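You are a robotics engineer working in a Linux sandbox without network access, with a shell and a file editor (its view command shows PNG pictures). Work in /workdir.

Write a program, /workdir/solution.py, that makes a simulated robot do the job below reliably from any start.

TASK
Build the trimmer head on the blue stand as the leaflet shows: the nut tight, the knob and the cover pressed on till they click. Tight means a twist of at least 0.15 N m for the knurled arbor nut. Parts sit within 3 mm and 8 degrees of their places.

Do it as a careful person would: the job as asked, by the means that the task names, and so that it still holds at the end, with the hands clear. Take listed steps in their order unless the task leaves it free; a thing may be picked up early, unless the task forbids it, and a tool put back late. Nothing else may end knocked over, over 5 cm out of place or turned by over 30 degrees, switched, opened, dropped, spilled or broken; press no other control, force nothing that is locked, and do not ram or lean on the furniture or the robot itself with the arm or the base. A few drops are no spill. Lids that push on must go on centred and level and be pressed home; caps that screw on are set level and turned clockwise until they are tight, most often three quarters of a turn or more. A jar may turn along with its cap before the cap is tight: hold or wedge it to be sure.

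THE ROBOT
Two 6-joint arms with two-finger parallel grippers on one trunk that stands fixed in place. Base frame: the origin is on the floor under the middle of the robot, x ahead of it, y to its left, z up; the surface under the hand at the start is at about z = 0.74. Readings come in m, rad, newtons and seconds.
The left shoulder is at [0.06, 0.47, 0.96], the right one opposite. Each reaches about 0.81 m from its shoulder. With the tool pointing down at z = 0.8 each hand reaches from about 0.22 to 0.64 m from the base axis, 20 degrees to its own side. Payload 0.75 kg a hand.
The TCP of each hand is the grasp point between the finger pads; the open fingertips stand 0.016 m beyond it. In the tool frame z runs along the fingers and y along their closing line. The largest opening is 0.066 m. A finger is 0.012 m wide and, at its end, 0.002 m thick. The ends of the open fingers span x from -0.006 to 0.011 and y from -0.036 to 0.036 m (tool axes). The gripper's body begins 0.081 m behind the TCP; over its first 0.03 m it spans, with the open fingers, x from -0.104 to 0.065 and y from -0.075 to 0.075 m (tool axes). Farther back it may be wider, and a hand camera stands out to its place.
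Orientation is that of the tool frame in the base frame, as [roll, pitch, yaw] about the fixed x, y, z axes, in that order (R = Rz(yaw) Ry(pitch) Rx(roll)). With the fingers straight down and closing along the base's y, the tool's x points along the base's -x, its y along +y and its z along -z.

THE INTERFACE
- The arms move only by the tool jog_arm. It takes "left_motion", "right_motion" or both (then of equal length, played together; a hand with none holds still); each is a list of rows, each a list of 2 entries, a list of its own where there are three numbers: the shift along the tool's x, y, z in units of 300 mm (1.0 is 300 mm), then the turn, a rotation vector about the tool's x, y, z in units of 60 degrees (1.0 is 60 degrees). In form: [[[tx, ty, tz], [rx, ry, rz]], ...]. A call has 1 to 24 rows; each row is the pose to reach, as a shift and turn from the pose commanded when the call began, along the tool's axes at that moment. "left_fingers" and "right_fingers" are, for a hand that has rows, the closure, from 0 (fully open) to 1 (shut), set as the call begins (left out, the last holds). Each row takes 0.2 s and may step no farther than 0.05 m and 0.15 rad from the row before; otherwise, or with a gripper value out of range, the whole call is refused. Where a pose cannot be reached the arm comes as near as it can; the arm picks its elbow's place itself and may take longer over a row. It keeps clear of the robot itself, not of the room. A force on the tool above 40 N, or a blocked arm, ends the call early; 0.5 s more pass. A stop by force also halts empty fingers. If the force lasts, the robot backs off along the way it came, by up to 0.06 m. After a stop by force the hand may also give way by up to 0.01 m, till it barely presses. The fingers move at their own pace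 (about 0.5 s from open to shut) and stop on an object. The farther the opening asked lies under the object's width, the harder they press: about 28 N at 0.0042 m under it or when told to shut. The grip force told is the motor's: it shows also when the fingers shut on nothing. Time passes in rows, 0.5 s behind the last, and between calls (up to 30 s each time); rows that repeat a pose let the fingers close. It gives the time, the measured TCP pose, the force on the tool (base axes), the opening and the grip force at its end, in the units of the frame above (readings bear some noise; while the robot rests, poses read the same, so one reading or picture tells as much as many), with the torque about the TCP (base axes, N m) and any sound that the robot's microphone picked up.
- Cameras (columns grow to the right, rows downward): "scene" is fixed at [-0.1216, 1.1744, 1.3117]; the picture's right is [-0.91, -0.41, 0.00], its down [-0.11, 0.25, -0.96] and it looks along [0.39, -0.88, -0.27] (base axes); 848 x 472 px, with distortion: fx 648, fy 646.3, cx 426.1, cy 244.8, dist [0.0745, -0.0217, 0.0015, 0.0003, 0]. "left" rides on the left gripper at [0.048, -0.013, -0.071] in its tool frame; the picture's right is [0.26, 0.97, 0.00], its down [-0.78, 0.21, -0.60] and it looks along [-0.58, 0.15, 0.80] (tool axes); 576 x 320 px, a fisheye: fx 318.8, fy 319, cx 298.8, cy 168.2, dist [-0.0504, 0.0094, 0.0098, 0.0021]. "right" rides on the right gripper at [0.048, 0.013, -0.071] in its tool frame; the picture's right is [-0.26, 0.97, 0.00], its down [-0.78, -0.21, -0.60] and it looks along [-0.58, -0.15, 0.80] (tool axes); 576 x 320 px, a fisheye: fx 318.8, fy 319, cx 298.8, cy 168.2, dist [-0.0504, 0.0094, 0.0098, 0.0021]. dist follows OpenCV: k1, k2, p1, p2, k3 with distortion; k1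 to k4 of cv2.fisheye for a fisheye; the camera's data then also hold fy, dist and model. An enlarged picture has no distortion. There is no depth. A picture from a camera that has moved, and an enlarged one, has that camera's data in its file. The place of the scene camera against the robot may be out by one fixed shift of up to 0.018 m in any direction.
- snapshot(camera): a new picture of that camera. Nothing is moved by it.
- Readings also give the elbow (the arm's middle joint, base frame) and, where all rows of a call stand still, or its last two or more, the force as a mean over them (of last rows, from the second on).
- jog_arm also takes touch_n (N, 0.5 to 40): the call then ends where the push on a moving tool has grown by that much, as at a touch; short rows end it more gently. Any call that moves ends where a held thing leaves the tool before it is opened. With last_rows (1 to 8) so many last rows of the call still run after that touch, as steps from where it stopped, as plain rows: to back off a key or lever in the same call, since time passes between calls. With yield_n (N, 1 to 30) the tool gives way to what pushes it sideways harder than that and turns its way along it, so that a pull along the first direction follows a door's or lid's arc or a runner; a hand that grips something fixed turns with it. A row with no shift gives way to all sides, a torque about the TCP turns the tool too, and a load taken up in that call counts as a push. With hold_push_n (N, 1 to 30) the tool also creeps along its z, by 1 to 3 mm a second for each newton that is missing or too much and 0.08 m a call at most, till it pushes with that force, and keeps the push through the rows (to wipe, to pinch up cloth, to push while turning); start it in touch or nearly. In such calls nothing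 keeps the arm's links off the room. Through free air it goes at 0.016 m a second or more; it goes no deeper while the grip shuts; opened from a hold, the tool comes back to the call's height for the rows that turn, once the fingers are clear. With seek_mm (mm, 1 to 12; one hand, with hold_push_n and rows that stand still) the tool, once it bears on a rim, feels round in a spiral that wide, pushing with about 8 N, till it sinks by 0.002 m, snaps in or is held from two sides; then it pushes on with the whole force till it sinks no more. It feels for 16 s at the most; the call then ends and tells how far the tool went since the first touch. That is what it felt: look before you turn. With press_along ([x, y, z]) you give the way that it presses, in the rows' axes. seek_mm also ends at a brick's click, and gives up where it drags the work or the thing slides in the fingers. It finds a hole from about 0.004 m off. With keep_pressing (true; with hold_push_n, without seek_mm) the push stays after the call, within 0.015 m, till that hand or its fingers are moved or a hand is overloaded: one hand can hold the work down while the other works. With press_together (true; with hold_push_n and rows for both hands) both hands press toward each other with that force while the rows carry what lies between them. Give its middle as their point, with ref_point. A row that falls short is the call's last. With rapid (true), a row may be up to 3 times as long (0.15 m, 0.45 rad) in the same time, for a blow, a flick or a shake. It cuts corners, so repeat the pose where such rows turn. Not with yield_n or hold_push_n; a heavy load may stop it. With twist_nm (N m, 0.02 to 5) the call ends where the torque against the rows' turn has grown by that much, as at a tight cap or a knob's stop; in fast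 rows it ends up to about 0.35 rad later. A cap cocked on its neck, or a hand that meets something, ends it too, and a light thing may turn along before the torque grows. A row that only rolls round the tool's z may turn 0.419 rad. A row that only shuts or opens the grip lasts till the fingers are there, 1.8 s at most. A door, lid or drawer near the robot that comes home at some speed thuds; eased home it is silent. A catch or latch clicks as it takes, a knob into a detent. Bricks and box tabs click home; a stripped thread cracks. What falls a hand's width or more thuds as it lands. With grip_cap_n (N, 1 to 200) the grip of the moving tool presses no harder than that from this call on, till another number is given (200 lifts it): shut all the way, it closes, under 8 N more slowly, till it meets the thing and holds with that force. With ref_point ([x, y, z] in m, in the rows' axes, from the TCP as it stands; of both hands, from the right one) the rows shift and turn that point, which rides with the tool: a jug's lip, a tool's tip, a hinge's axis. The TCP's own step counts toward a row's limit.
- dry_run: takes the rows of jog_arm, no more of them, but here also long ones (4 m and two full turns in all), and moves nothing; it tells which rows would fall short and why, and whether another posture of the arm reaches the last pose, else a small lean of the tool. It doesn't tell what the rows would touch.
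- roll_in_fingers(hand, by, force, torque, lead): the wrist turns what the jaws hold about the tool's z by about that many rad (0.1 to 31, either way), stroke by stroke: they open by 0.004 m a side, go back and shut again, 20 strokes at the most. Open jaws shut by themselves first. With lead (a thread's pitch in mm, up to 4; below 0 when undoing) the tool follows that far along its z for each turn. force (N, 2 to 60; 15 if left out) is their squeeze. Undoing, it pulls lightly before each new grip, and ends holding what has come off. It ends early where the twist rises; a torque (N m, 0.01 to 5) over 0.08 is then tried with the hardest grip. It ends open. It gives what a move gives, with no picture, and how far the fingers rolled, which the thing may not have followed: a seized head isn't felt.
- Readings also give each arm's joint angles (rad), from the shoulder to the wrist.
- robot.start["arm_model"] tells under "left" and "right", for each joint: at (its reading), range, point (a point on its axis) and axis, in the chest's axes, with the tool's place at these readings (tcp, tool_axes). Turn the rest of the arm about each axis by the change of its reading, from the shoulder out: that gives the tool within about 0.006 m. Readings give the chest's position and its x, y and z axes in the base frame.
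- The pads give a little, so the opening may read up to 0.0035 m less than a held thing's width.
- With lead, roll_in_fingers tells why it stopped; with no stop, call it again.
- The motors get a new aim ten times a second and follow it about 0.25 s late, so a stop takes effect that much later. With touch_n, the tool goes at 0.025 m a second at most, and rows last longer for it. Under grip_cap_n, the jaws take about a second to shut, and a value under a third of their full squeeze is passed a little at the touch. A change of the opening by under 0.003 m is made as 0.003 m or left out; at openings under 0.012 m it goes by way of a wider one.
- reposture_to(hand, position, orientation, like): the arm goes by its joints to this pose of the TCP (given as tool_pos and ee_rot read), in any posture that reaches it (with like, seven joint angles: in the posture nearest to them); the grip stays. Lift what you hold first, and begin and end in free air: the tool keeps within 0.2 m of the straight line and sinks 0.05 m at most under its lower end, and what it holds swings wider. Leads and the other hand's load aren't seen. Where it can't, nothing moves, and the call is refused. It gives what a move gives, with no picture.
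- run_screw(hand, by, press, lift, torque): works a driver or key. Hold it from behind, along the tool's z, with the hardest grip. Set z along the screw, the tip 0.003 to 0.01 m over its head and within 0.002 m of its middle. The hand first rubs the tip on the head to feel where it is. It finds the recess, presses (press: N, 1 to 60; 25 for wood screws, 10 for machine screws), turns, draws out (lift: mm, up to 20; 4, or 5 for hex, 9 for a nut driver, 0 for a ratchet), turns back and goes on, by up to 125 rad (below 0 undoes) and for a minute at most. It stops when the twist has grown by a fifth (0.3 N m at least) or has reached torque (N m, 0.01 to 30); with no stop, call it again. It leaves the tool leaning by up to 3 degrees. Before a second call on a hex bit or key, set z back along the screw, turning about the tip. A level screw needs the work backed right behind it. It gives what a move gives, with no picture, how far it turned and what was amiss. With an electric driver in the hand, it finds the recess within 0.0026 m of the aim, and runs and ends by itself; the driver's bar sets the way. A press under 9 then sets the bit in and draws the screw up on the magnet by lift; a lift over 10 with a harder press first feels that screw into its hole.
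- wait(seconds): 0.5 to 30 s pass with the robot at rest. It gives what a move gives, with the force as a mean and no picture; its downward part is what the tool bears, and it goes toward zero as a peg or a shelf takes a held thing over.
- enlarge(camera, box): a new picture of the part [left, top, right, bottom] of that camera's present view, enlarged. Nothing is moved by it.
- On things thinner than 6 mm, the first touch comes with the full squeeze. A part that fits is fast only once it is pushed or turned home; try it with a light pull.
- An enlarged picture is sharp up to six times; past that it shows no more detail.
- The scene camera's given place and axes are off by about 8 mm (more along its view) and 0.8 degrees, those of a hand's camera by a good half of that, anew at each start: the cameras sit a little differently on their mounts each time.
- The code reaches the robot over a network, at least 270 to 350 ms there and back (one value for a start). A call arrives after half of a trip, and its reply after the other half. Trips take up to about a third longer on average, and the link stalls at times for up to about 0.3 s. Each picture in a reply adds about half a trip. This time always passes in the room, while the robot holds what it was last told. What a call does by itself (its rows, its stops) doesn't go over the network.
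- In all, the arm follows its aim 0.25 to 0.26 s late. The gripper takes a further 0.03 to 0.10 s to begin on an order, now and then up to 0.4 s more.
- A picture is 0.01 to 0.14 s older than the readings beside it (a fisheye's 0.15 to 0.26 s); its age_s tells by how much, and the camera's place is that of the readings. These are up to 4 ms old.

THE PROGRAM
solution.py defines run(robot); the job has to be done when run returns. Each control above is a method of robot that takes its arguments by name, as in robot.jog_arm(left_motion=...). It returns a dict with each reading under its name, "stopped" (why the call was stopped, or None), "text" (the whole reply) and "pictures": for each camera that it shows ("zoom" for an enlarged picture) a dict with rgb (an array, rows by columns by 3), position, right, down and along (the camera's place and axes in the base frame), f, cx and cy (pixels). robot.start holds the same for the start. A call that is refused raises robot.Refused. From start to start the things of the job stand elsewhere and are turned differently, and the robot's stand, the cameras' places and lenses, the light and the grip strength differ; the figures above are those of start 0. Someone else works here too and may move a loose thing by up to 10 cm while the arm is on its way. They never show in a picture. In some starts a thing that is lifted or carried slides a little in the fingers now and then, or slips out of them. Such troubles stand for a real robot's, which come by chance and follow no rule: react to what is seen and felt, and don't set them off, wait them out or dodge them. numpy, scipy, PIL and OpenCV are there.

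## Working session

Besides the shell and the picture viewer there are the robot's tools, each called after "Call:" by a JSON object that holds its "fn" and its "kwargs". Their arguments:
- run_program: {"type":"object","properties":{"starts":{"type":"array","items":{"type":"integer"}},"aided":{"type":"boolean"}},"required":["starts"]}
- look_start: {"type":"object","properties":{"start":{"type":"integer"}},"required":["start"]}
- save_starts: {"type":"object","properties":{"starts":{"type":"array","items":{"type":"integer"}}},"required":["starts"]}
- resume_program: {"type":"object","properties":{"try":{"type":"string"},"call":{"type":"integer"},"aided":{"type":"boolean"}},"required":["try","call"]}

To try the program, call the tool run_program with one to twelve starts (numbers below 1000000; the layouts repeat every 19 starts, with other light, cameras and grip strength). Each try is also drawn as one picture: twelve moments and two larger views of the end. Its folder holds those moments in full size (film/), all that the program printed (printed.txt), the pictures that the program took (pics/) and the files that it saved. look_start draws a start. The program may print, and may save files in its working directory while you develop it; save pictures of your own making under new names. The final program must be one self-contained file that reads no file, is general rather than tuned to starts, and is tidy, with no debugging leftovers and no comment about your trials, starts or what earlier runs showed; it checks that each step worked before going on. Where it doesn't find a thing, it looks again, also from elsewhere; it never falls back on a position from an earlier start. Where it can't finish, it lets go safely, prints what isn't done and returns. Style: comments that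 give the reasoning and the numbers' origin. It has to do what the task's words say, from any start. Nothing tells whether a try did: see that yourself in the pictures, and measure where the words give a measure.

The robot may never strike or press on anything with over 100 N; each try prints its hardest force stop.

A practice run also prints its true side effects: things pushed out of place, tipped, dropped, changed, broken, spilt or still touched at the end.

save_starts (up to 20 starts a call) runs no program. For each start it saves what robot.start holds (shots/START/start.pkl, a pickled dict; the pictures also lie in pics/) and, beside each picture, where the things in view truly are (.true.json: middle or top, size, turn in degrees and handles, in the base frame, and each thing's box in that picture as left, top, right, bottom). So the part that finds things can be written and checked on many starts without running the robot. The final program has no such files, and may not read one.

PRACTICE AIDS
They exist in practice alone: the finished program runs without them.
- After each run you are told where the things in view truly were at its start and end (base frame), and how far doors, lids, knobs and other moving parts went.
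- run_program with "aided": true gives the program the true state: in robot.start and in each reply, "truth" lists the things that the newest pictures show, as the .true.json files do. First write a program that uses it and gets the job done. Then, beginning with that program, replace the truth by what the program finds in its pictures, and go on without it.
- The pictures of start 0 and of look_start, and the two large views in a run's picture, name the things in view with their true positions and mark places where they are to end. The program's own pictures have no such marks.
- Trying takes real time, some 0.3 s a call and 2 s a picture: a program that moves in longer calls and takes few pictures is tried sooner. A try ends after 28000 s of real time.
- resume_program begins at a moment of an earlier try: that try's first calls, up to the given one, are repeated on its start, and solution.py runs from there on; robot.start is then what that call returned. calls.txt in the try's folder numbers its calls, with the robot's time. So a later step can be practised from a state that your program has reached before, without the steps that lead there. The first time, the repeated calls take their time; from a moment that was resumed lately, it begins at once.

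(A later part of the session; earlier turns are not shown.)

Call:
{"fn": "run_program", "kwargs": {"starts": [1149,1154,1140,1142,1145,1146,1147,1150,1152,1153,1156,1158]}}

```text
start 1149: the program ran to its end; ended at 1611 s after 643 calls; force stops 0; side effects: none; picture: runs/039_start1149/film.png
truly, at the start (base frame, m): arbor stand middle [0.348, -0.153, 0.766], turned -34.0 degrees; head housing middle [0.537, 0.127, 0.77], turned -103.0 degrees; line eyelet middle [0.534, -0.049, 0.745], turned 70.0 degrees; line eyelet middle [0.357, -0.027, 0.75], turned 76.0 degrees; clamp washer middle [0.407, 0.143, 0.758], turned -104.0 degrees; bump spring middle [0.264, -0.401, 0.763], turned 37.0 degrees; wound line spool middle [0.388, -0.314, 0.774], turned -87.0 degrees; knurled arbor nut middle [0.432, 0.052, 0.757], turned 75.0 degrees; bump knob middle [0.25, -0.459, 0.76], turned -126.0 degrees; head cover middle [0.374, -0.438, 0.761], turned -104.0 degrees; spool board middle [0.353, -0.379, 0.744], turned -104.0 degrees; housing board middle [0.448, 0.071, 0.748], turned -104.0 degrees; trimmer head leaflet middle [0.648, -0.248, 0.873], turned -99.0 degrees; green work t-shirt middle [0.541, -0.72, 0.8], its own corners (two of the hem, then the upper outer ends) [[0.595, -0.646, 0.747], [0.568, -0.681, 0.746], [0.516, -0.636, 0.763], [0.534, -0.634, 0.746]], the middle of its top edge [0.529, -0.736, 0.841], 10% lying open
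truly, at the end (base frame, m): arbor stand middle [0.348, -0.153, 0.766], turned -34.0 degrees; head housing middle [0.347, -0.153, 0.791], turned 145.0 degrees; line eyelet middle [0.31, -0.126, 0.793], turned -35.0 degrees; line eyelet middle [0.385, -0.179, 0.793], turned 145.0 degrees; clamp washer middle [0.347, -0.153, 0.776], turned 166.0 degrees; bump spring middle [0.346, -0.153, 0.792], turned 75.0 degrees; wound line spool middle [0.346, -0.153, 0.807], turned -66.0 degrees; knurled arbor nut middle [0.348, -0.153, 0.786], turned -105.0 degrees; bump knob middle [0.346, -0.153, 0.835], turned -82.0 degrees; head cover middle [0.347, -0.153, 0.817], turned -34.0 degrees; spool board middle [0.353, -0.379, 0.744], turned -104.0 degrees; green work t-shirt middle [0.541, -0.72, 0.8], its own corners (two of the hem, then the upper outer ends) [[0.595, -0.646, 0.747], [0.568, -0.681, 0.746], [0.516, -0.636, 0.763], [0.534, -0.634, 0.746]], the middle of its top edge [0.529, -0.736, 0.841], 10% lying open; small laundry basket middle [0.535, -0.725, 0.785], turned -104.0 degrees; trimmer head leaflet middle [0.648, -0.248, 0.873], turned -99.0 degrees
+ was:l0 _1++ eye:l45F !292 left arm does not reach [ ! eye:l45F !312 left arm does not reach [ ! eye:l45F !333 left arm does not reach [ ! eye:r35F _34 eye:l45F _47++++++ T=1610 n=643 cpu=139

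start 1154: the program ran to its end; ended at 471 s after 160 calls; force stops 0; side effects: none; picture: runs/039_start1154/film.png
truly, at the start (base frame, m): arbor stand middle [0.536, 0.023, 0.766], turned 45.0 degrees; head housing middle [0.735, 0.169, 0.769], turned -177.0 degrees; line eyelet middle [0.606, 0.265, 0.759], turned -142.0 degrees; line eyelet middle [0.595, 0.183, 0.759], turned 119.0 degrees; clamp washer middle [0.63, 0.295, 0.758], turned -122.0 degrees; bump spring middle [0.427, -0.088, 0.763], turned -154.0 degrees; wound line spool middle [0.509, -0.121, 0.774], turned -35.0 degrees; knurled arbor nut middle [0.551, 0.192, 0.757], turned -21.0 degrees; bump knob middle [0.297, -0.215, 0.76], turned 168.0 degrees; head cover middle [0.416, -0.264, 0.761], turned 139.0 degrees; spool board middle [0.425, -0.175, 0.744], turned -121.0 degrees
truly, at the end (base frame, m): arbor stand middle [0.446, 0.094, 0.766], turned 40.0 degrees; head housing middle [0.759, 0.1, 0.761], turned 175.0 degrees; line eyelet middle [0.606, 0.265, 0.759], turned -142.0 degrees; line eyelet middle [0.595, 0.183, 0.759], turned 119.0 degrees; clamp washer middle [0.63, 0.295, 0.758], turned -122.0 degrees; bump spring middle [0.427, -0.088, 0.763], turned -154.0 degrees; wound line spool middle [0.509, -0.121, 0.774], turned -35.0 degrees; knurled arbor nut middle [0.551, 0.192, 0.757], turned -21.0 degrees; bump knob middle [0.297, -0.215, 0.76], turned 168.0 degrees; head cover middle [0.416, -0.264, 0.761], turned 139.0 degrees; green work t-shirt middle [0.523, -0.564, 0.8], its own corners (two of the hem, then the upper outer ends) [[0.595, -0.51, 0.747], [0.56, -0.535, 0.746], [0.523, -0.477, 0.763], [0.54, -0.481, 0.746]], the middle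 of its top edge [0.506, -0.576, 0.841], 10% lying open; small laundry basket middle [0.516, -0.568, 0.785], turned -121.0 degrees; spool board middle [0.425, -0.175, 0.744], turned -121.0 degrees
Not done: housing, washer, nut, eyelet, eyelet, spring, spool, knob, cover. Last trouble: there is no way to take the housing from where it lies
 shover40[-79  70] hou:l44 !125 housing is not where it wa! !134 e is no way to take the ho! !138 e is no way to take the ho! !142 e is no way to take the ho! !146 e is no way to take the ho! !150 e is no way to take the ho! !154 e is no way to take the ho! !158 e is no way to take the ho! T=471 n=160 cpu=120

start 1140: the program ran to its end; ended at 1363 s after 604 calls; force stops 0; side effects: none; picture: runs/039_start1140/film.png
truly, at the start (base frame, m): arbor stand middle [0.446, 0.033, 0.766], turned -2.0 degrees; head housing middle [0.525, 0.275, 0.77], turned -133.0 degrees; line eyelet middle [0.324, 0.24, 0.745], turned 158.0 degrees; line eyelet middle [0.327, 0.016, 0.75], turned -173.0 degrees; clamp washer middle [0.43, 0.35, 0.758], turned -114.0 degrees; bump spring middle [0.346, -0.144, 0.763], turned 82.0 degrees; wound line spool middle [0.445, -0.172, 0.774], turned 46.0 degrees; knurled arbor nut middle [0.449, 0.172, 0.757], turned -102.0 degrees; bump knob middle [0.287, -0.103, 0.757], turned -65.0 degrees; head cover middle [0.413, -0.292, 0.761], turned -100.0 degrees; spool board middle [0.376, -0.194, 0.744], turned -97.0 degrees; housing board middle [0.458, 0.272, 0.748], turned -114.0 degrees; trimmer head leaflet middle [0.694, -0.038, 0.873], turned -93.0 degrees
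truly, at the end (base frame, m): arbor stand middle [0.447, 0.038, 0.766], turned 2.0 degrees; head housing middle [0.447, 0.037, 0.791], turned -178.0 degrees; line eyelet middle [0.401, 0.036, 0.793], turned -178.0 degrees; line eyelet middle [0.492, 0.04, 0.793], turned -178.0 degrees; clamp washer middle [0.447, 0.037, 0.776], turned -137.0 degrees; bump spring middle [0.446, 0.039, 0.792], turned 30.0 degrees; wound line spool middle [0.445, 0.038, 0.807], turned 29.0 degrees; knurled arbor nut middle [0.447, 0.038, 0.786], turned -118.0 degrees; bump knob middle [0.445, 0.038, 0.835], turned -176.0 degrees; head cover middle [0.447, 0.037, 0.817], turned 2.0 degrees; green work t-shirt middle [0.611, -0.506, 0.8], its own corners (two of the hem, then the upper outer ends) [[0.656, -0.427, 0.747], [0.633, -0.465, 0.746], [0.577, -0.426, 0.763], [0.594, -0.423, 0.746]], the middle of its top edge [0.601, -0.524, 0.841], 10% lying open; housing board middle [0.458, 0.272, 0.748], turned -114.0 degrees; small laundry basket middle [0.606, -0.513, 0.785], turned -97.0 degrees; spool board middle [0.376, -0.194, 0.744], turned -97.0 degrees
 shover20[-40  19]+++ eye:l0F _0 eye:l45F _45++++++ shovel6[ 60 -29] T=1363 n=604 cpu=117

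start 1142: the program ran to its end; ended at 1512 s after 648 calls; force stops 0; side effects: none; picture: runs/039_start1142/film.png
truly, at the start (base frame, m): arbor stand middle [0.417, -0.171, 0.766], turned -162.0 degrees; head housing middle [0.562, 0.063, 0.77], turned 157.0 degrees; line eyelet middle [0.398, 0.085, 0.75], turned -60.0 degrees; line eyelet middle [0.416, -0.014, 0.759], turned -121.0 degrees; clamp washer middle [0.473, 0.131, 0.758], turned -120.0 degrees; bump spring middle [0.266, -0.328, 0.763], turned 82.0 degrees; wound line spool middle [0.366, -0.342, 0.774], turned -85.0 degrees; knurled arbor nut middle [0.394, 0.035, 0.757], turned 112.0 degrees; bump knob middle [0.304, -0.258, 0.76], turned -134.0 degrees; head cover middle [0.26, -0.467, 0.759], turned 79.0 degrees; trimmer head leaflet middle [0.612, -0.287, 0.873], turned -118.0 degrees; spool board middle [0.259, -0.347, 0.744], turned -120.0 degrees; housing board middle [0.492, 0.05, 0.748], turned -120.0 degrees
truly, at the end (base frame, m): arbor stand middle [0.416, -0.172, 0.766], turned -163.0 degrees; head housing middle [0.416, -0.172, 0.791], turned 17.0 degrees; line eyelet middle [0.46, -0.159, 0.793], turned 17.0 degrees; line eyelet middle [0.373, -0.186, 0.793], turned -163.0 degrees; clamp washer middle [0.416, -0.172, 0.776], turned -153.0 degrees; wound line spool middle [0.417, -0.172, 0.807], turned -85.0 degrees; knurled arbor nut middle [0.416, -0.172, 0.786], turned 114.0 degrees; bump knob middle [0.417, -0.172, 0.835], turned -137.0 degrees; head cover middle [0.416, -0.172, 0.817], turned 52.0 degrees; spool board middle [0.259, -0.346, 0.744], turned -120.0 degrees; green work t-shirt middle [0.361, -0.735, 0.8], its own corners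 (two of the hem, then the upper outer ends) [[0.433, -0.679, 0.747], [0.398, -0.705, 0.746], [0.36, -0.648, 0.763], [0.378, -0.651, 0.746]], the middle of its top edge [0.345, -0.747, 0.841], 10% lying open; small laundry basket middle [0.354, -0.738, 0.785], turned -120.0 degrees; trimmer head leaflet middle [0.612, -0.287, 0.873], turned -118.0 degrees
 hou:l30 _32+ was:l0 _1+++ eye:l0F !385 eyelet slipped out of the ! eye:l18E _10 eye:r45F _46+++++ T=1512 n=648 cpu=142

start 1145: the program ran to its end; ended at 1503 s after 672 calls; force stops 0; side effects: none; picture: runs/039_start1145/film.png
truly, at the start (base frame, m): arbor stand middle [0.56, 0.057, 0.766], turned 104.0 degrees; head housing middle [0.52, 0.361, 0.769], turned 168.0 degrees; line eyelet middle [0.56, 0.213, 0.745], turned 110.0 degrees; line eyelet middle [0.427, 0.099, 0.75], turned 134.0 degrees; clamp washer middle [0.368, 0.332, 0.758], turned -77.0 degrees; bump spring middle [0.498, -0.08, 0.763], turned 98.0 degrees; wound line spool middle [0.585, -0.101, 0.774], turned -80.0 degrees; knurled arbor nut middle [0.416, 0.157, 0.748], turned 140.0 degrees; bump knob middle [0.472, -0.162, 0.76], turned 103.0 degrees; head cover middle [0.625, -0.217, 0.761], turned 176.0 degrees; housing board middle [0.438, 0.287, 0.748], turned -77.0 degrees; spool board middle [0.56, -0.166, 0.744], turned -80.0 degrees
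truly, at the end (base frame, m): arbor stand middle [0.558, 0.056, 0.766], turned 106.0 degrees; head housing middle [0.558, 0.057, 0.791], turned 106.0 degrees; line eyelet middle [0.546, 0.1, 0.793], turned 106.0 degrees; line eyelet middle [0.57, 0.013, 0.793], turned 106.0 degrees; clamp washer middle [0.558, 0.057, 0.776], turned -169.0 degrees; bump spring middle [0.557, 0.057, 0.792], turned 92.0 degrees; wound line spool middle [0.556, 0.057, 0.807], turned -51.0 degrees; knurled arbor nut middle [0.558, 0.056, 0.786], turned 149.0 degrees; bump knob middle [0.556, 0.057, 0.835], turned 169.0 degrees; head cover middle [0.558, 0.057, 0.817], turned -161.0 degrees; housing board middle [0.438, 0.287, 0.748], turned -77.0 degrees
 eye:l0F _1 shovel30[-150  -10] hou:l10 >21 !185 housing stops 4 mm above i! >20+++ eye:l10F _10 eye:l45F _45++++++ shovel26[158  10] T=1503 n=672 cpu=121

start 1146: the program ran to its end; ended at 1207 s after 503 calls; force stops 0; side effects: none; picture: runs/039_start1146/film.png
truly, at the start (base frame, m): arbor stand middle [0.426, -0.083, 0.766], turned 16.0 degrees; head housing middle [0.473, 0.226, 0.77], turned -86.0 degrees; line eyelet middle [0.347, 0.166, 0.759], turned -64.0 degrees; line eyelet middle [0.331, 0.103, 0.759], turned 64.0 degrees; clamp washer middle [0.36, 0.22, 0.758], turned -96.0 degrees; bump spring middle [0.278, -0.165, 0.763], turned 78.0 degrees; wound line spool middle [0.348, -0.225, 0.774], turned -21.0 degrees; knurled arbor nut middle [0.422, 0.05, 0.757], turned -73.0 degrees; bump knob middle [0.222, -0.337, 0.76], turned -110.0 degrees; head cover middle [0.407, -0.382, 0.758], turned 36.0 degrees; housing board middle [0.41, 0.154, 0.748], turned -96.0 degrees; spool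 board middle [0.322, -0.283, 0.744], turned -100.0 degrees; trimmer head leaflet middle [0.685, -0.016, 0.873], turned -91.0 degrees
truly, at the end (base frame, m): arbor stand middle [0.425, -0.084, 0.766], turned 16.0 degrees; head housing middle [0.425, -0.084, 0.791], turned -163.0 degrees; line eyelet middle [0.382, -0.097, 0.793], turned -163.0 degrees; line eyelet middle [0.468, -0.07, 0.793], turned -163.0 degrees; clamp washer middle [0.425, -0.083, 0.776], turned -43.0 degrees; bump spring middle [0.425, -0.083, 0.792], turned 75.0 degrees; wound line spool middle [0.426, -0.083, 0.807], turned -15.0 degrees; knurled arbor nut middle [0.425, -0.084, 0.786], turned -57.0 degrees; bump knob middle [0.426, -0.083, 0.835], turned 121.0 degrees; head cover middle [0.425, -0.084, 0.817], turned -72.0 degrees; spool board middle [0.322, -0.283, 0.744], turned -100.0 degrees; green work t-shirt middle [0.554, -0.62, 0.8], its own corners (two of the hem, then the upper outer ends) [[0.604, -0.544, 0.747], [0.579, -0.58, 0.746], [0.524, -0.539, 0.763], [0.542, -0.536, 0.746]], the middle of its top edge [0.543, -0.637, 0.841], 10% lying open; small laundry basket middle [0.549, -0.626, 0.785], turned -101.0 degrees; housing board middle [0.411, 0.154, 0.748], turned -96.0 degrees
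+++++++++ T=1207 n=503 cpu=99

start 1147: the program ran to its end; ended at 1414 s after 622 calls; force stops 0; side effects: none; picture: runs/039_start1147/film.png
truly, at the start (base frame, m): arbor stand middle [0.491, -0.013, 0.766], turned -174.0 degrees; head housing middle [0.507, 0.311, 0.769], turned 1.0 degrees; line eyelet middle [0.363, 0.218, 0.759], turned 134.0 degrees; line eyelet middle [0.448, 0.146, 0.759], turned 95.0 degrees; clamp washer middle [0.352, 0.277, 0.758], turned -78.0 degrees; bump spring middle [0.401, -0.126, 0.753], turned -145.0 degrees; wound line spool middle [0.541, -0.161, 0.774], turned -72.0 degrees; knurled arbor nut middle [0.394, 0.001, 0.748], turned 85.0 degrees; bump knob middle [0.458, -0.24, 0.76], turned -166.0 degrees; head cover middle [0.538, -0.339, 0.761], turned 7.0 degrees; housing board middle [0.422, 0.23, 0.748], turned -78.0 degrees; spool board middle [0.527, -0.229, 0.744], turned -72.0 degrees; trimmer head leaflet middle [0.719, 0.097, 0.873], turned -84.0 degrees
truly, at the end (base frame, m): arbor stand middle [0.489, -0.013, 0.766], turned -163.0 degrees; head housing middle [0.489, -0.013, 0.791], turned -164.0 degrees; line eyelet middle [0.532, -0.001, 0.793], turned 16.0 degrees; line eyelet middle [0.445, -0.026, 0.793], turned 16.0 degrees; clamp washer middle [0.488, -0.013, 0.776], turned -172.0 degrees; bump spring middle [0.488, -0.014, 0.792], turned -25.0 degrees; wound line spool middle [0.488, -0.014, 0.807], turned -51.0 degrees; knurled arbor nut middle [0.489, -0.013, 0.786], turned 25.0 degrees; bump knob middle [0.488, -0.014, 0.835], turned -164.0 degrees; head cover middle [0.489, -0.013, 0.817], turned 57.0 degrees; housing board middle [0.421, 0.23, 0.748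], turned -78.0 degrees; spool board middle [0.527, -0.229, 0.744], turned -72.0 degrees
 nut:l10 _11 shover20[-100  -10]+++++ spr:r0 _0++++ shover18[116   5] T=1414 n=622 cpu=123

start 1150: the program ran to its end; ended at 1208 s after 507 calls; force stops 0; side effects: none; picture: runs/039_start1150/film.png
truly, at the start (base frame, m): arbor stand middle [0.382, 0.063, 0.766], turned 121.0 degrees; head housing middle [0.538, 0.391, 0.769], turned -120.0 degrees; line eyelet middle [0.553, 0.274, 0.759], turned -177.0 degrees; line eyelet middle [0.442, 0.269, 0.759], turned 147.0 degrees; clamp washer middle [0.414, 0.35, 0.758], turned -97.0 degrees; bump spring middle [0.352, -0.171, 0.763], turned 107.0 degrees; wound line spool middle [0.452, -0.118, 0.774], turned -97.0 degrees; knurled arbor nut middle [0.39, 0.239, 0.757], turned -138.0 degrees; bump knob middle [0.303, -0.246, 0.758], turned -172.0 degrees; head cover middle [0.439, -0.229, 0.761], turned -97.0 degrees; housing board middle [0.465, 0.283, 0.748], turned -97.0 degrees; spool board middle [0.41, -0.174, 0.744], turned -97.0 degrees
truly, at the end (base frame, m): arbor stand middle [0.382, 0.063, 0.766], turned 121.0 degrees; head housing middle [0.382, 0.064, 0.791], turned -60.0 degrees; line eyelet middle [0.359, 0.103, 0.793], turned 120.0 degrees; line eyelet middle [0.405, 0.025, 0.793], turned -60.0 degrees; clamp washer middle [0.383, 0.063, 0.776], turned -115.0 degrees; bump spring middle [0.383, 0.064, 0.792], turned 164.0 degrees; wound line spool middle [0.384, 0.064, 0.807], turned -41.0 degrees; knurled arbor nut middle [0.382, 0.063, 0.786], turned -159.0 degrees; bump knob middle [0.384, 0.064, 0.835], turned 71.0 degrees; head cover middle [0.382, 0.064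, 0.817], turned -17.0 degrees; housing board middle [0.465, 0.283, 0.748], turned -97.0 degrees; spool board middle [0.41, -0.174, 0.744], turned -97.0 degrees; green work t-shirt middle [0.659, -0.488, 0.8], its own corners (two of the hem, then the upper outer ends) [[0.703, -0.409, 0.747], [0.681, -0.447, 0.746], [0.624, -0.409, 0.763], [0.641, -0.405, 0.746]], the middle of its top edge [0.649, -0.506, 0.841], 10% lying open
+++++ spr:r30 !326 spring is not where it was!++++ T=1208 n=507 cpu=100

start 1152: the program ran to its end; ended at 1356 s after 576 calls; force stops 0; side effects: none; picture: runs/039_start1152/film.png
truly, at the start (base frame, m): arbor stand middle [0.477, -0.2, 0.766], turned -31.0 degrees; head housing middle [0.541, 0.044, 0.77], turned 108.0 degrees; line eyelet middle [0.563, -0.094, 0.749], turned -110.0 degrees; line eyelet middle [0.379, -0.044, 0.759], turned 114.0 degrees; clamp washer middle [0.439, 0.113, 0.758], turned -104.0 degrees; bump spring middle [0.261, -0.465, 0.763], turned -97.0 degrees; wound line spool middle [0.419, -0.321, 0.774], turned -16.0 degrees; knurled arbor nut middle [0.452, -0.081, 0.748], turned -68.0 degrees; bump knob middle [0.3, -0.42, 0.76], turned -104.0 degrees; head cover middle [0.406, -0.53, 0.758], turned 158.0 degrees; spool board middle [0.365, -0.405, 0.744], turned -104.0 degrees; trimmer head leaflet middle [0.731, -0.181, 0.873], turned -92.0 degrees
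truly, at the end (base frame, m): arbor stand middle [0.477, -0.2, 0.766], turned -31.0 degrees; head housing middle [0.477, -0.2, 0.791], turned 148.0 degrees; line eyelet middle [0.439, -0.176, 0.793], turned 148.0 degrees; line eyelet middle [0.516, -0.224, 0.793], turned 148.0 degrees; clamp washer middle [0.477, -0.2, 0.776], turned -158.0 degrees; bump spring middle [0.477, -0.2, 0.792], turned -35.0 degrees; wound line spool middle [0.477, -0.201, 0.807], turned -16.0 degrees; knurled arbor nut middle [0.477, -0.2, 0.786], turned -127.0 degrees; bump knob middle [0.477, -0.201, 0.835], turned -55.0 degrees; head cover middle [0.477, -0.2, 0.817], turned 47.0 degrees; spool board middle [0.365, -0.405, 0.744], turned -104.0 degrees
+ was:l0 _0++ eye:r30 _29 eye:l45 _45++++++ T=1355 n=576 cpu=136

start 1153: the program ran to its end; ended at 1292 s after 557 calls; force stops 0; side effects: none; picture: runs/039_start1153/film.png
truly, at the start (base frame, m): arbor stand middle [0.468, 0.041, 0.766], turned -99.0 degrees; head housing middle [0.528, 0.201, 0.768], turned 45.0 degrees; line eyelet middle [0.45, 0.39, 0.75], turned -93.0 degrees; line eyelet middle [0.362, 0.194, 0.759], turned 174.0 degrees; clamp washer middle [0.374, 0.32, 0.758], turned -93.0 degrees; bump spring middle [0.425, -0.134, 0.763], turned 89.0 degrees; wound line spool middle [0.509, -0.1, 0.774], turned 9.0 degrees; knurled arbor nut middle [0.43, 0.213, 0.757], turned 152.0 degrees; bump knob middle [0.329, -0.229, 0.758], turned 42.0 degrees; head cover middle [0.485, -0.231, 0.761], turned -174.0 degrees; housing board middle [0.429, 0.257, 0.748], turned -93.0 degrees; spool board middle [0.426, -0.189, 0.744], turned -91.0 degrees; trimmer head leaflet middle [0.728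, 0.038, 0.873], turned -97.0 degrees
truly, at the end (base frame, m): arbor stand middle [0.468, 0.038, 0.766], turned -104.0 degrees; head housing middle [0.467, 0.038, 0.791], turned 76.0 degrees; line eyelet middle [0.478, 0.082, 0.793], turned 76.0 degrees; line eyelet middle [0.456, -0.006, 0.793], turned -104.0 degrees; clamp washer middle [0.467, 0.038, 0.776], turned -175.0 degrees; bump spring middle [0.466, 0.038, 0.792], turned 122.0 degrees; wound line spool middle [0.465, 0.038, 0.807], turned 23.0 degrees; knurled arbor nut middle [0.468, 0.038, 0.786], turned 139.0 degrees; bump knob middle [0.465, 0.038, 0.835], turned -81.0 degrees; head cover middle [0.467, 0.038, 0.817], turned -109.0 degrees; housing board middle [0.429, 0.257, 0.748], turned -93.0 degrees; spool board middle [0.426, -0.189, 0.744], turned -91.0 degrees
 shovel20[-70   0]+++ eye:l10F _10++++++ shovel6[83  2] T=1292 n=557 cpu=118

start 1156: the program ran to its end; ended at 1532 s after 641 calls; force stops 0; side effects: none; picture: runs/039_start1156/film.png
truly, at the start (base frame, m): arbor stand middle [0.449, -0.105, 0.766], turned 89.0 degrees; head housing middle [0.484, 0.133, 0.77], turned -124.0 degrees; line eyelet middle [0.382, 0.145, 0.759], turned -163.0 degrees; line eyelet middle [0.387, 0.057, 0.759], turned 157.0 degrees; clamp washer middle [0.401, 0.214, 0.758], turned -102.0 degrees; bump spring middle [0.303, -0.37, 0.763], turned -109.0 degrees; wound line spool middle [0.463, -0.252, 0.774], turned -107.0 degrees; knurled arbor nut middle [0.326, -0.045, 0.748], turned 152.0 degrees; bump knob middle [0.319, -0.221, 0.76], turned -79.0 degrees; head cover middle [0.436, -0.365, 0.761], turned -93.0 degrees; spool board middle [0.383, -0.303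, 0.744], turned -103.0 degrees; housing board middle [0.445, 0.143, 0.748], turned -102.0 degrees; trimmer head leaflet middle [0.691, -0.029, 0.873], turned -98.0 degrees
truly, at the end (base frame, m): arbor stand middle [0.448, -0.106, 0.766], turned 89.0 degrees; head housing middle [0.448, -0.105, 0.791], turned -90.0 degrees; line eyelet middle [0.448, -0.15, 0.793], turned 90.0 degrees; line eyelet middle [0.448, -0.059, 0.793], turned 90.0 degrees; clamp washer middle [0.447, -0.106, 0.776], turned -152.0 degrees; bump spring middle [0.449, -0.106, 0.792], turned -102.0 degrees; wound line spool middle [0.449, -0.106, 0.807], turned -132.0 degrees; knurled arbor nut middle [0.448, -0.106, 0.786], turned -89.0 degrees; bump knob middle [0.449, -0.106, 0.835], turned -81.0 degrees; head cover middle [0.448, -0.105, 0.817], turned -111.0 degrees; spool board middle [0.383, -0.303, 0.744], turned -103.0 degrees; green work t-shirt middle [0.574, -0.642, 0.8], its own corners (two of the hem, then the upper outer ends) [[0.624, -0.566, 0.747], [0.599, -0.602, 0.746], [0.545, -0.56, 0.763], [0.562, -0.557, 0.746]], the middle of its top edge [0.562, -0.658, 0.841], 10% lying open; small laundry basket middle [0.568, -0.648, 0.785], turned -102.0 degrees
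+ was:l0 _0+ nut:r0 >0 !219 nut slipped out of the fin! nut:l20 _20+ eye:l0 _0++++++ T=1532 n=641 cpu=127

start 1158: the program ran to its end; ended at 1117 s after 489 calls; force stops 0; side effects: none; picture: runs/039_start1158/film.png
truly, at the start (base frame, m): arbor stand middle [0.386, -0.009, 0.766], turned 12.0 degrees; head housing middle [0.463, 0.306, 0.77], turned -178.0 degrees; line eyelet middle [0.469, 0.193, 0.759], turned 48.0 degrees; line eyelet middle [0.394, 0.125, 0.75], turned -139.0 degrees; clamp washer middle [0.315, 0.297, 0.758], turned -77.0 degrees; bump spring middle [0.496, -0.2, 0.763], turned 139.0 degrees; wound line spool middle [0.534, -0.09, 0.774], turned 180.0 degrees; knurled arbor nut middle [0.337, 0.154, 0.757], turned -36.0 degrees; bump knob middle [0.412, -0.224, 0.76], turned 168.0 degrees; head cover middle [0.556, -0.294, 0.761], turned 127.0 degrees; housing board middle [0.384, 0.251, 0.748], turned -77.0 degrees; spool board middle [0.484, -0.198, 0.744], turned -77.0 degrees
truly, at the end (base frame, m): arbor stand middle [0.385, -0.009, 0.766], turned 12.0 degrees; head housing middle [0.386, -0.009, 0.791], turned 12.0 degrees; line eyelet middle [0.342, -0.019, 0.793], turned 12.0 degrees; line eyelet middle [0.431, 0.0, 0.793], turned -168.0 degrees; clamp washer middle [0.385, -0.009, 0.776], turned 168.0 degrees; bump spring middle [0.386, -0.009, 0.792], turned 168.0 degrees; wound line spool middle [0.387, -0.009, 0.807], turned -157.0 degrees; knurled arbor nut middle [0.385, -0.009, 0.786], turned -8.0 degrees; bump knob middle [0.387, -0.009, 0.835], turned 147.0 degrees; head cover middle [0.386, -0.009, 0.817], turned -165.0 degrees; housing board middle [0.384, 0.251, 0.748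], turned -77.0 degrees; grey work shorts middle [0.593, 0.594, 0.78], its own corners (two of the hem, then the upper outer ends) [[0.566, 0.533, 0.747], [0.673, 0.518, 0.746], [0.632, 0.702, 0.747], [0.524, 0.607, 0.746]], the middle of its top edge [0.491, 0.663, 0.746], 20% lying open; small laundry basket middle [0.595, 0.595, 0.785], turned -77.0 degrees; spool board middle [0.484, -0.198, 0.744], turned -77.0 degrees
+++++++++ T=1116 n=489 cpu=97
```

```bash
cd /workdir && ls && wc -l src/*
```

```text
build.sh
cal007.pkl
col.pkl
dev
dv.py
e1.py
e2.py
e3.py
e4.py
ed.py
fing.pkl
gl.py
glances.pkl
hookcheck.py
keep
lg.sh
lying.pkl
m.png
maps.py
maps2.py
mock.py
mont.py
pics
plot.py
runs
shapes_dev.py
shots
solution.py
src
src_ctx3
src_ctx5
st1.py
standobs.pkl
start0
t1.py
t10.py
t11.py
t12.py
t13.py
t14.py
t15.py
t16.py
t17.py
t18.py
t19.py
t2.py
t20.py
t3.py
t30.py
t31.py
t32.py
t33.py
t34.py
t35.py
t36.py
t37.py
t38.py
t39.py
t4.py
t40.py
t41.py
t42.py
t43.py
t44.py
t45.py
t46.py
t47.py
t48.py
t49.py
t5.py
t50.py
t51.py
t6.py
t7.py
t8.py
t9.py
t9b.py
t9c.py
truth.py
v
   110 src/00_head.py
   150 src/10_shape.py
   222 src/15_parts.py
   264 src/20_fit.py
    95 src/25_colour.py
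   401 src/30_arm.py
    52 src/40_calibrate.py
    96 src/50_terrain.py
   159 src/60_plan.py
   311 src/70_bench.py
   355 src/80_job.py
  2215 total
```

```bash
cd /workdir && cat src/60_plan*
```

```text
# -------------------------------------------------------------------------- planning

# How a part is held and seated (mm).
#   grip: height of the point that the fingers aim at; depths: how far their tips may pass it,
#   best first; width: of the part there; on, z: the part that the seat is reckoned from, and
#   the height on it; entry: the height over the seat where the part starts to engage; short:
#   the height from which it may be let slide home; guided: the same if it is held up.
Handling = namedtuple("Handling", "grip depths width on z entry short guided")
HANDLING = {
    STAND: Handling(23, (3,), 41.5, None, 0, 0, 0, 0),          # by its hub
    HOUSING: Handling(37, (10, 5), 5.5, STAND, 30, 21.5, 0, 2.2),
    WASHER: Handling(1.5, (6, 4.5, 1.2), 31.8, STAND, 35, 16.5, 10, 10),
    NUT: Handling(8, (5, 2), 20.3, STAND, 47, 4.5, 0, 2.2),     # on the start of the thread
    EYELET: Handling(10, (3, 0), 10, HOUSING, 12.9, 29.1, 9, 12),
    SPRING: Handling(14, (4, -1), 26.6, STAND, 38, 16, 4, 10),
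    SPOOL: Handling(33, (5,), 37.7, STAND, 42, 30, 0, 18),
    KNOB: Handling(11, (5,), 39.5, SPOOL, 42, 8, 0, 4),
    COVER: Handling(19, (4.5,), 52.7, HOUSING, 35, 31, 0, 4),
}
SLOT = 45.3 * MM        # from the housing's axis to the middle of a seated eyelet
RELEASE = 8 * MM        # the fingers let go by this much at a seat, where there is little room
REGRIP = 4.0            # the cost of putting a part down and taking it anew
TURNS = np.array([spin(k * np.pi / 12) for k in range(24)])

Grasp = namedtuple("Grasp", "G width opening cost")     # G: the fingertips' pose in the part's frame


def grasps_of(shape):
    """The ways to hold a part. A round part's all close along its y; its turns supply the rest."""
    how = HANDLING[shape]
    sides = [(np.eye(4), how.width)]
    if shape is HOUSING:        # by its wall, away from the slots
        sides = [(spin(a) @ shift(y=45.8 * MM), how.width) for a in np.r_[-54:55:18, 126:235:18] * DEG]
    elif shape is EYELET:       # by its faces, across its flanges or by its ends
        sides = [(spin(np.pi / 2), how.width), (np.eye(4), 18), (pose(ON_Y[0]), 20)]
    leans = sorted({(sign * lean + 90 * k) % 360 for sign in (1, -1) for k in [0, 2, 1, 3][:len(shape.rests)]
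                    for lean in (0, 10, 20, 30, 40, 45, 50, 55, 60)})
    play, grasps = 20 if shape is HOUSING else 14, []
    for (side, width), facing, lean, depth in product(sides, (0, np.pi), np.radians(leans), how.depths):
        # Of leaning fingertips, only the lower corners get down beside a washer that lies flat.
        corner = np.clip(-8 * np.sin(2 * lean), -5.5, 5.5) if shape is WASHER and depth < how.grip else 0
        G = shift(z=how.grip * MM) @ side @ pose(hand_down(facing, lean)) @ shift(corner * MM, 0, depth * MM)
        grasps.append(Grasp(G, width * MM, min((width + play) * MM, OPEN), 0.6 * how.depths.index(depth)))
    return grasps


def turned_level(T, direction=UP):
    """A round part's pose, turned about its own axis till its y is square to direction."""
    return T @ spin(heading(T[:3, :3].T @ direction))


def handling_costs(arms, terrain, places, grasps, seating=None):
    """The cost of each arm's holding a part by each grasp at each place. For seats, seating is
    the part's Handling."""
    poses = places[:, None] @ np.array([grasp.G for grasp in grasps])
    openings = np.array([grasp.width + RELEASE if seating else grasp.opening for grasp in grasps])
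    openings = np.broadcast_to(openings, poses.shape[:2])
    lean, roll = np.arccos(np.clip(-poses[..., 2, 2], -1, 1)), np.abs(poses[..., 2, 1])
    # A camera that looks nearly level sees the parts' rings edge-on, and makes little of them.
    slant = np.arccos(-poses[..., 2, :3] @ unit([-np.tan(SQUINT), 0, 1]))
    awkward = 4 * roll + (np.maximum(slant - 68 * DEG, 0) / (10 * DEG)) ** 2
    cost = np.full(poses.shape[:2] + (len(arms),), np.inf)
    # The hand comes down plumb, so the line on which the fingers close has to be nearly level.
    fair = (lean < 62 * DEG) & (roll < 0.35)
    if fair.any():
        above = (seating.entry + 10) * MM if seating else 0.02
        for k, arm in enumerate(arms):
            strain = np.maximum(arm.strain(poses[fair]), arm.strain(lifted(poses[fair], above)))
            cost[fair, k] = (strain + 0.7 * lean[fair] ** 2) * (4 if seating else 1) + awkward[fair]
    if seating:
        poses = lifted(poses, seating.short * MM)
    for opening in np.unique(openings):
        test = np.isfinite(cost).any(2) & (openings == opening)
        cost[test] += terrain.cost(poses[test], opening)[:, None]
    return cost


class Plan:
    """The cheapest way of a part to one of its seats, or with no seats, to a free spot.

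    A part that lies on its side, or that the nearer arm cannot seat, is put down on the way
    and gripped anew. That is a shortest path through places and grasps, found by iteration."""

    def __init__(self, arms, shape, terrain, seats):
        self.arms, self.shape, self.terrain = arms, shape, terrain
        self.grasps = grasps_of(shape)
        seats = list(seats) + [shape.flipped(seat) for seat in seats if shape.either_end]
        self.places = np.array([seat @ TURNS if shape.round else seat for seat in seats]).reshape(-1, 4, 4)
        self.seats = len(self.places)
        self.costs = handling_costs(arms, terrain, self.places, self.grasps, HANDLING[shape])
        self.to_go = np.zeros(self.seats)       # the cost from each place on

    def add_spots(self, upright_only):
        rests = self.shape.rests[:1 + self.shape.either_end] if upright_only else self.shape.rests
        spots = self.terrain.spots(max(self.shape.radius, 0.02), self.arms)
        places = np.array([self.shape.centred(turn[:3, :3] @ R, spot + self.shape.drop(R) * UP)
                           for spot in spots for R in rests for turn in TURNS]).reshape(-1, 4, 4)
        costs = laying = handling_costs(self.arms, self.terrain, places, self.grasps)
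        if self.shape is WASHER:    # it is gripped so deep that the fingertips land first, and drops the rest
            laying = handling_costs(self.arms, self.terrain, lifted(places, 4 * MM), self.grasps)
        self.places, self.costs = np.concatenate([self.places, places]), np.concatenate([self.costs, laying])
        self.to_go = np.r_[self.to_go, np.full(len(places), np.inf)]
        if not self.seats:
            self.to_go = np.where(places[:, 2, 2] > 0.9, 0, REGRIP)
            return
        on_end = self.shape.round & (np.abs(places[:, 2, 2]) > 0.9)
        for _ in range(4):
            to_go = REGRIP + (costs + self.once_held()).min((1, 2))
            any_turn = to_go.reshape(-1, len(TURNS)).min(1).repeat(len(TURNS))
            self.to_go[self.seats:] = np.where(on_end, any_turn, to_go)

    def once_held(self):
        """The cost from each arm's holding the part by each grasp on."""
        onward = (self.costs + self.to_go[:, None, None]).min(0, initial=np.inf)
        return onward + [[grasp.cost] for grasp in self.grasps]

    def pick(self, T, terrain, failed):
        """The arm, the grasp and the hand's pose with which to take the part that lies at T;
        if possible, by other sides and from another way than in the hand poses that failed."""
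        starts = turned_level(T) @ TURNS if self.shape.round else T[None]
        narrow = [grasp._replace(opening=grasp.width + 7 * MM) for grasp in self.grasps]
        on_top = lifted(starts, terrain.sunk(self.shape, T))
        here = np.array([handling_costs(self.arms, terrain, on_top, self.grasps),
                         handling_costs(self.arms, terrain, on_top, narrow) + 1])
        poses = starts[:, None] @ np.array([grasp.G for grasp in self.grasps])
        for other in failed:
            cosines = (poses * other)[..., :3, :3].sum(-2)      # between their like axes
            here += 3 * (cosines[..., 1] ** 8 + np.maximum(cosines.min(-1), 0) ** 30)[..., None]
        if not (here + self.once_held()).min() < here.min() + REGRIP + 1 and len(self.places) == self.seats:
            self.add_spots(upright_only=T[2, 2] > 0.8)
        total = here + self.once_held()
        if np.isinf(total.min()):
            raise Trouble(f"there is no way to take the {self.shape.name} from where it lies")
        kind, start, index, arm = np.unravel_index(total.argmin(), total.shape)
        return self.arms[arm], (self.grasps, narrow)[kind][index], poses[start, index]

    def put(self, arm, may_seat):
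        """The hand's pose at the best place for what it holds, and whether that is a seat."""
        hold = arm.hold
        if self.shape.round:
            hold = turned_level(hold, np.cross([0, 1, 0], hold[:3, 2]))

        def costs(places, drop, seating=None):
            grasp = arm.grasp._replace(G=inv(hold))
            return handling_costs([arm], self.terrain, lifted(places, drop), [grasp], seating).ravel()

        # A part that was gripped deeper than planned may drop by that much; farther if need be.
        drop = (6 if self.shape is WASHER else 3) * MM
        total = costs(self.places[:self.seats], drop, HANDLING[self.shape]) + (0 if may_seat else np.inf)
        if np.isinf(total).all() and len(self.places) == self.seats:
            self.add_spots(upright_only=False)
        spots = self.places[self.seats:]
        total = np.r_[total, np.minimum(costs(spots, drop), costs(spots, 0.012) + 3 * REGRIP)]
        total += np.minimum(self.to_go, 10 * REGRIP)
        if np.isinf(total).all():
            raise Trouble(f"there is no place to put the {self.shape.name}")
        return self.places[total.argmin()] @ inv(hold), total.argmin() < self.seats
```

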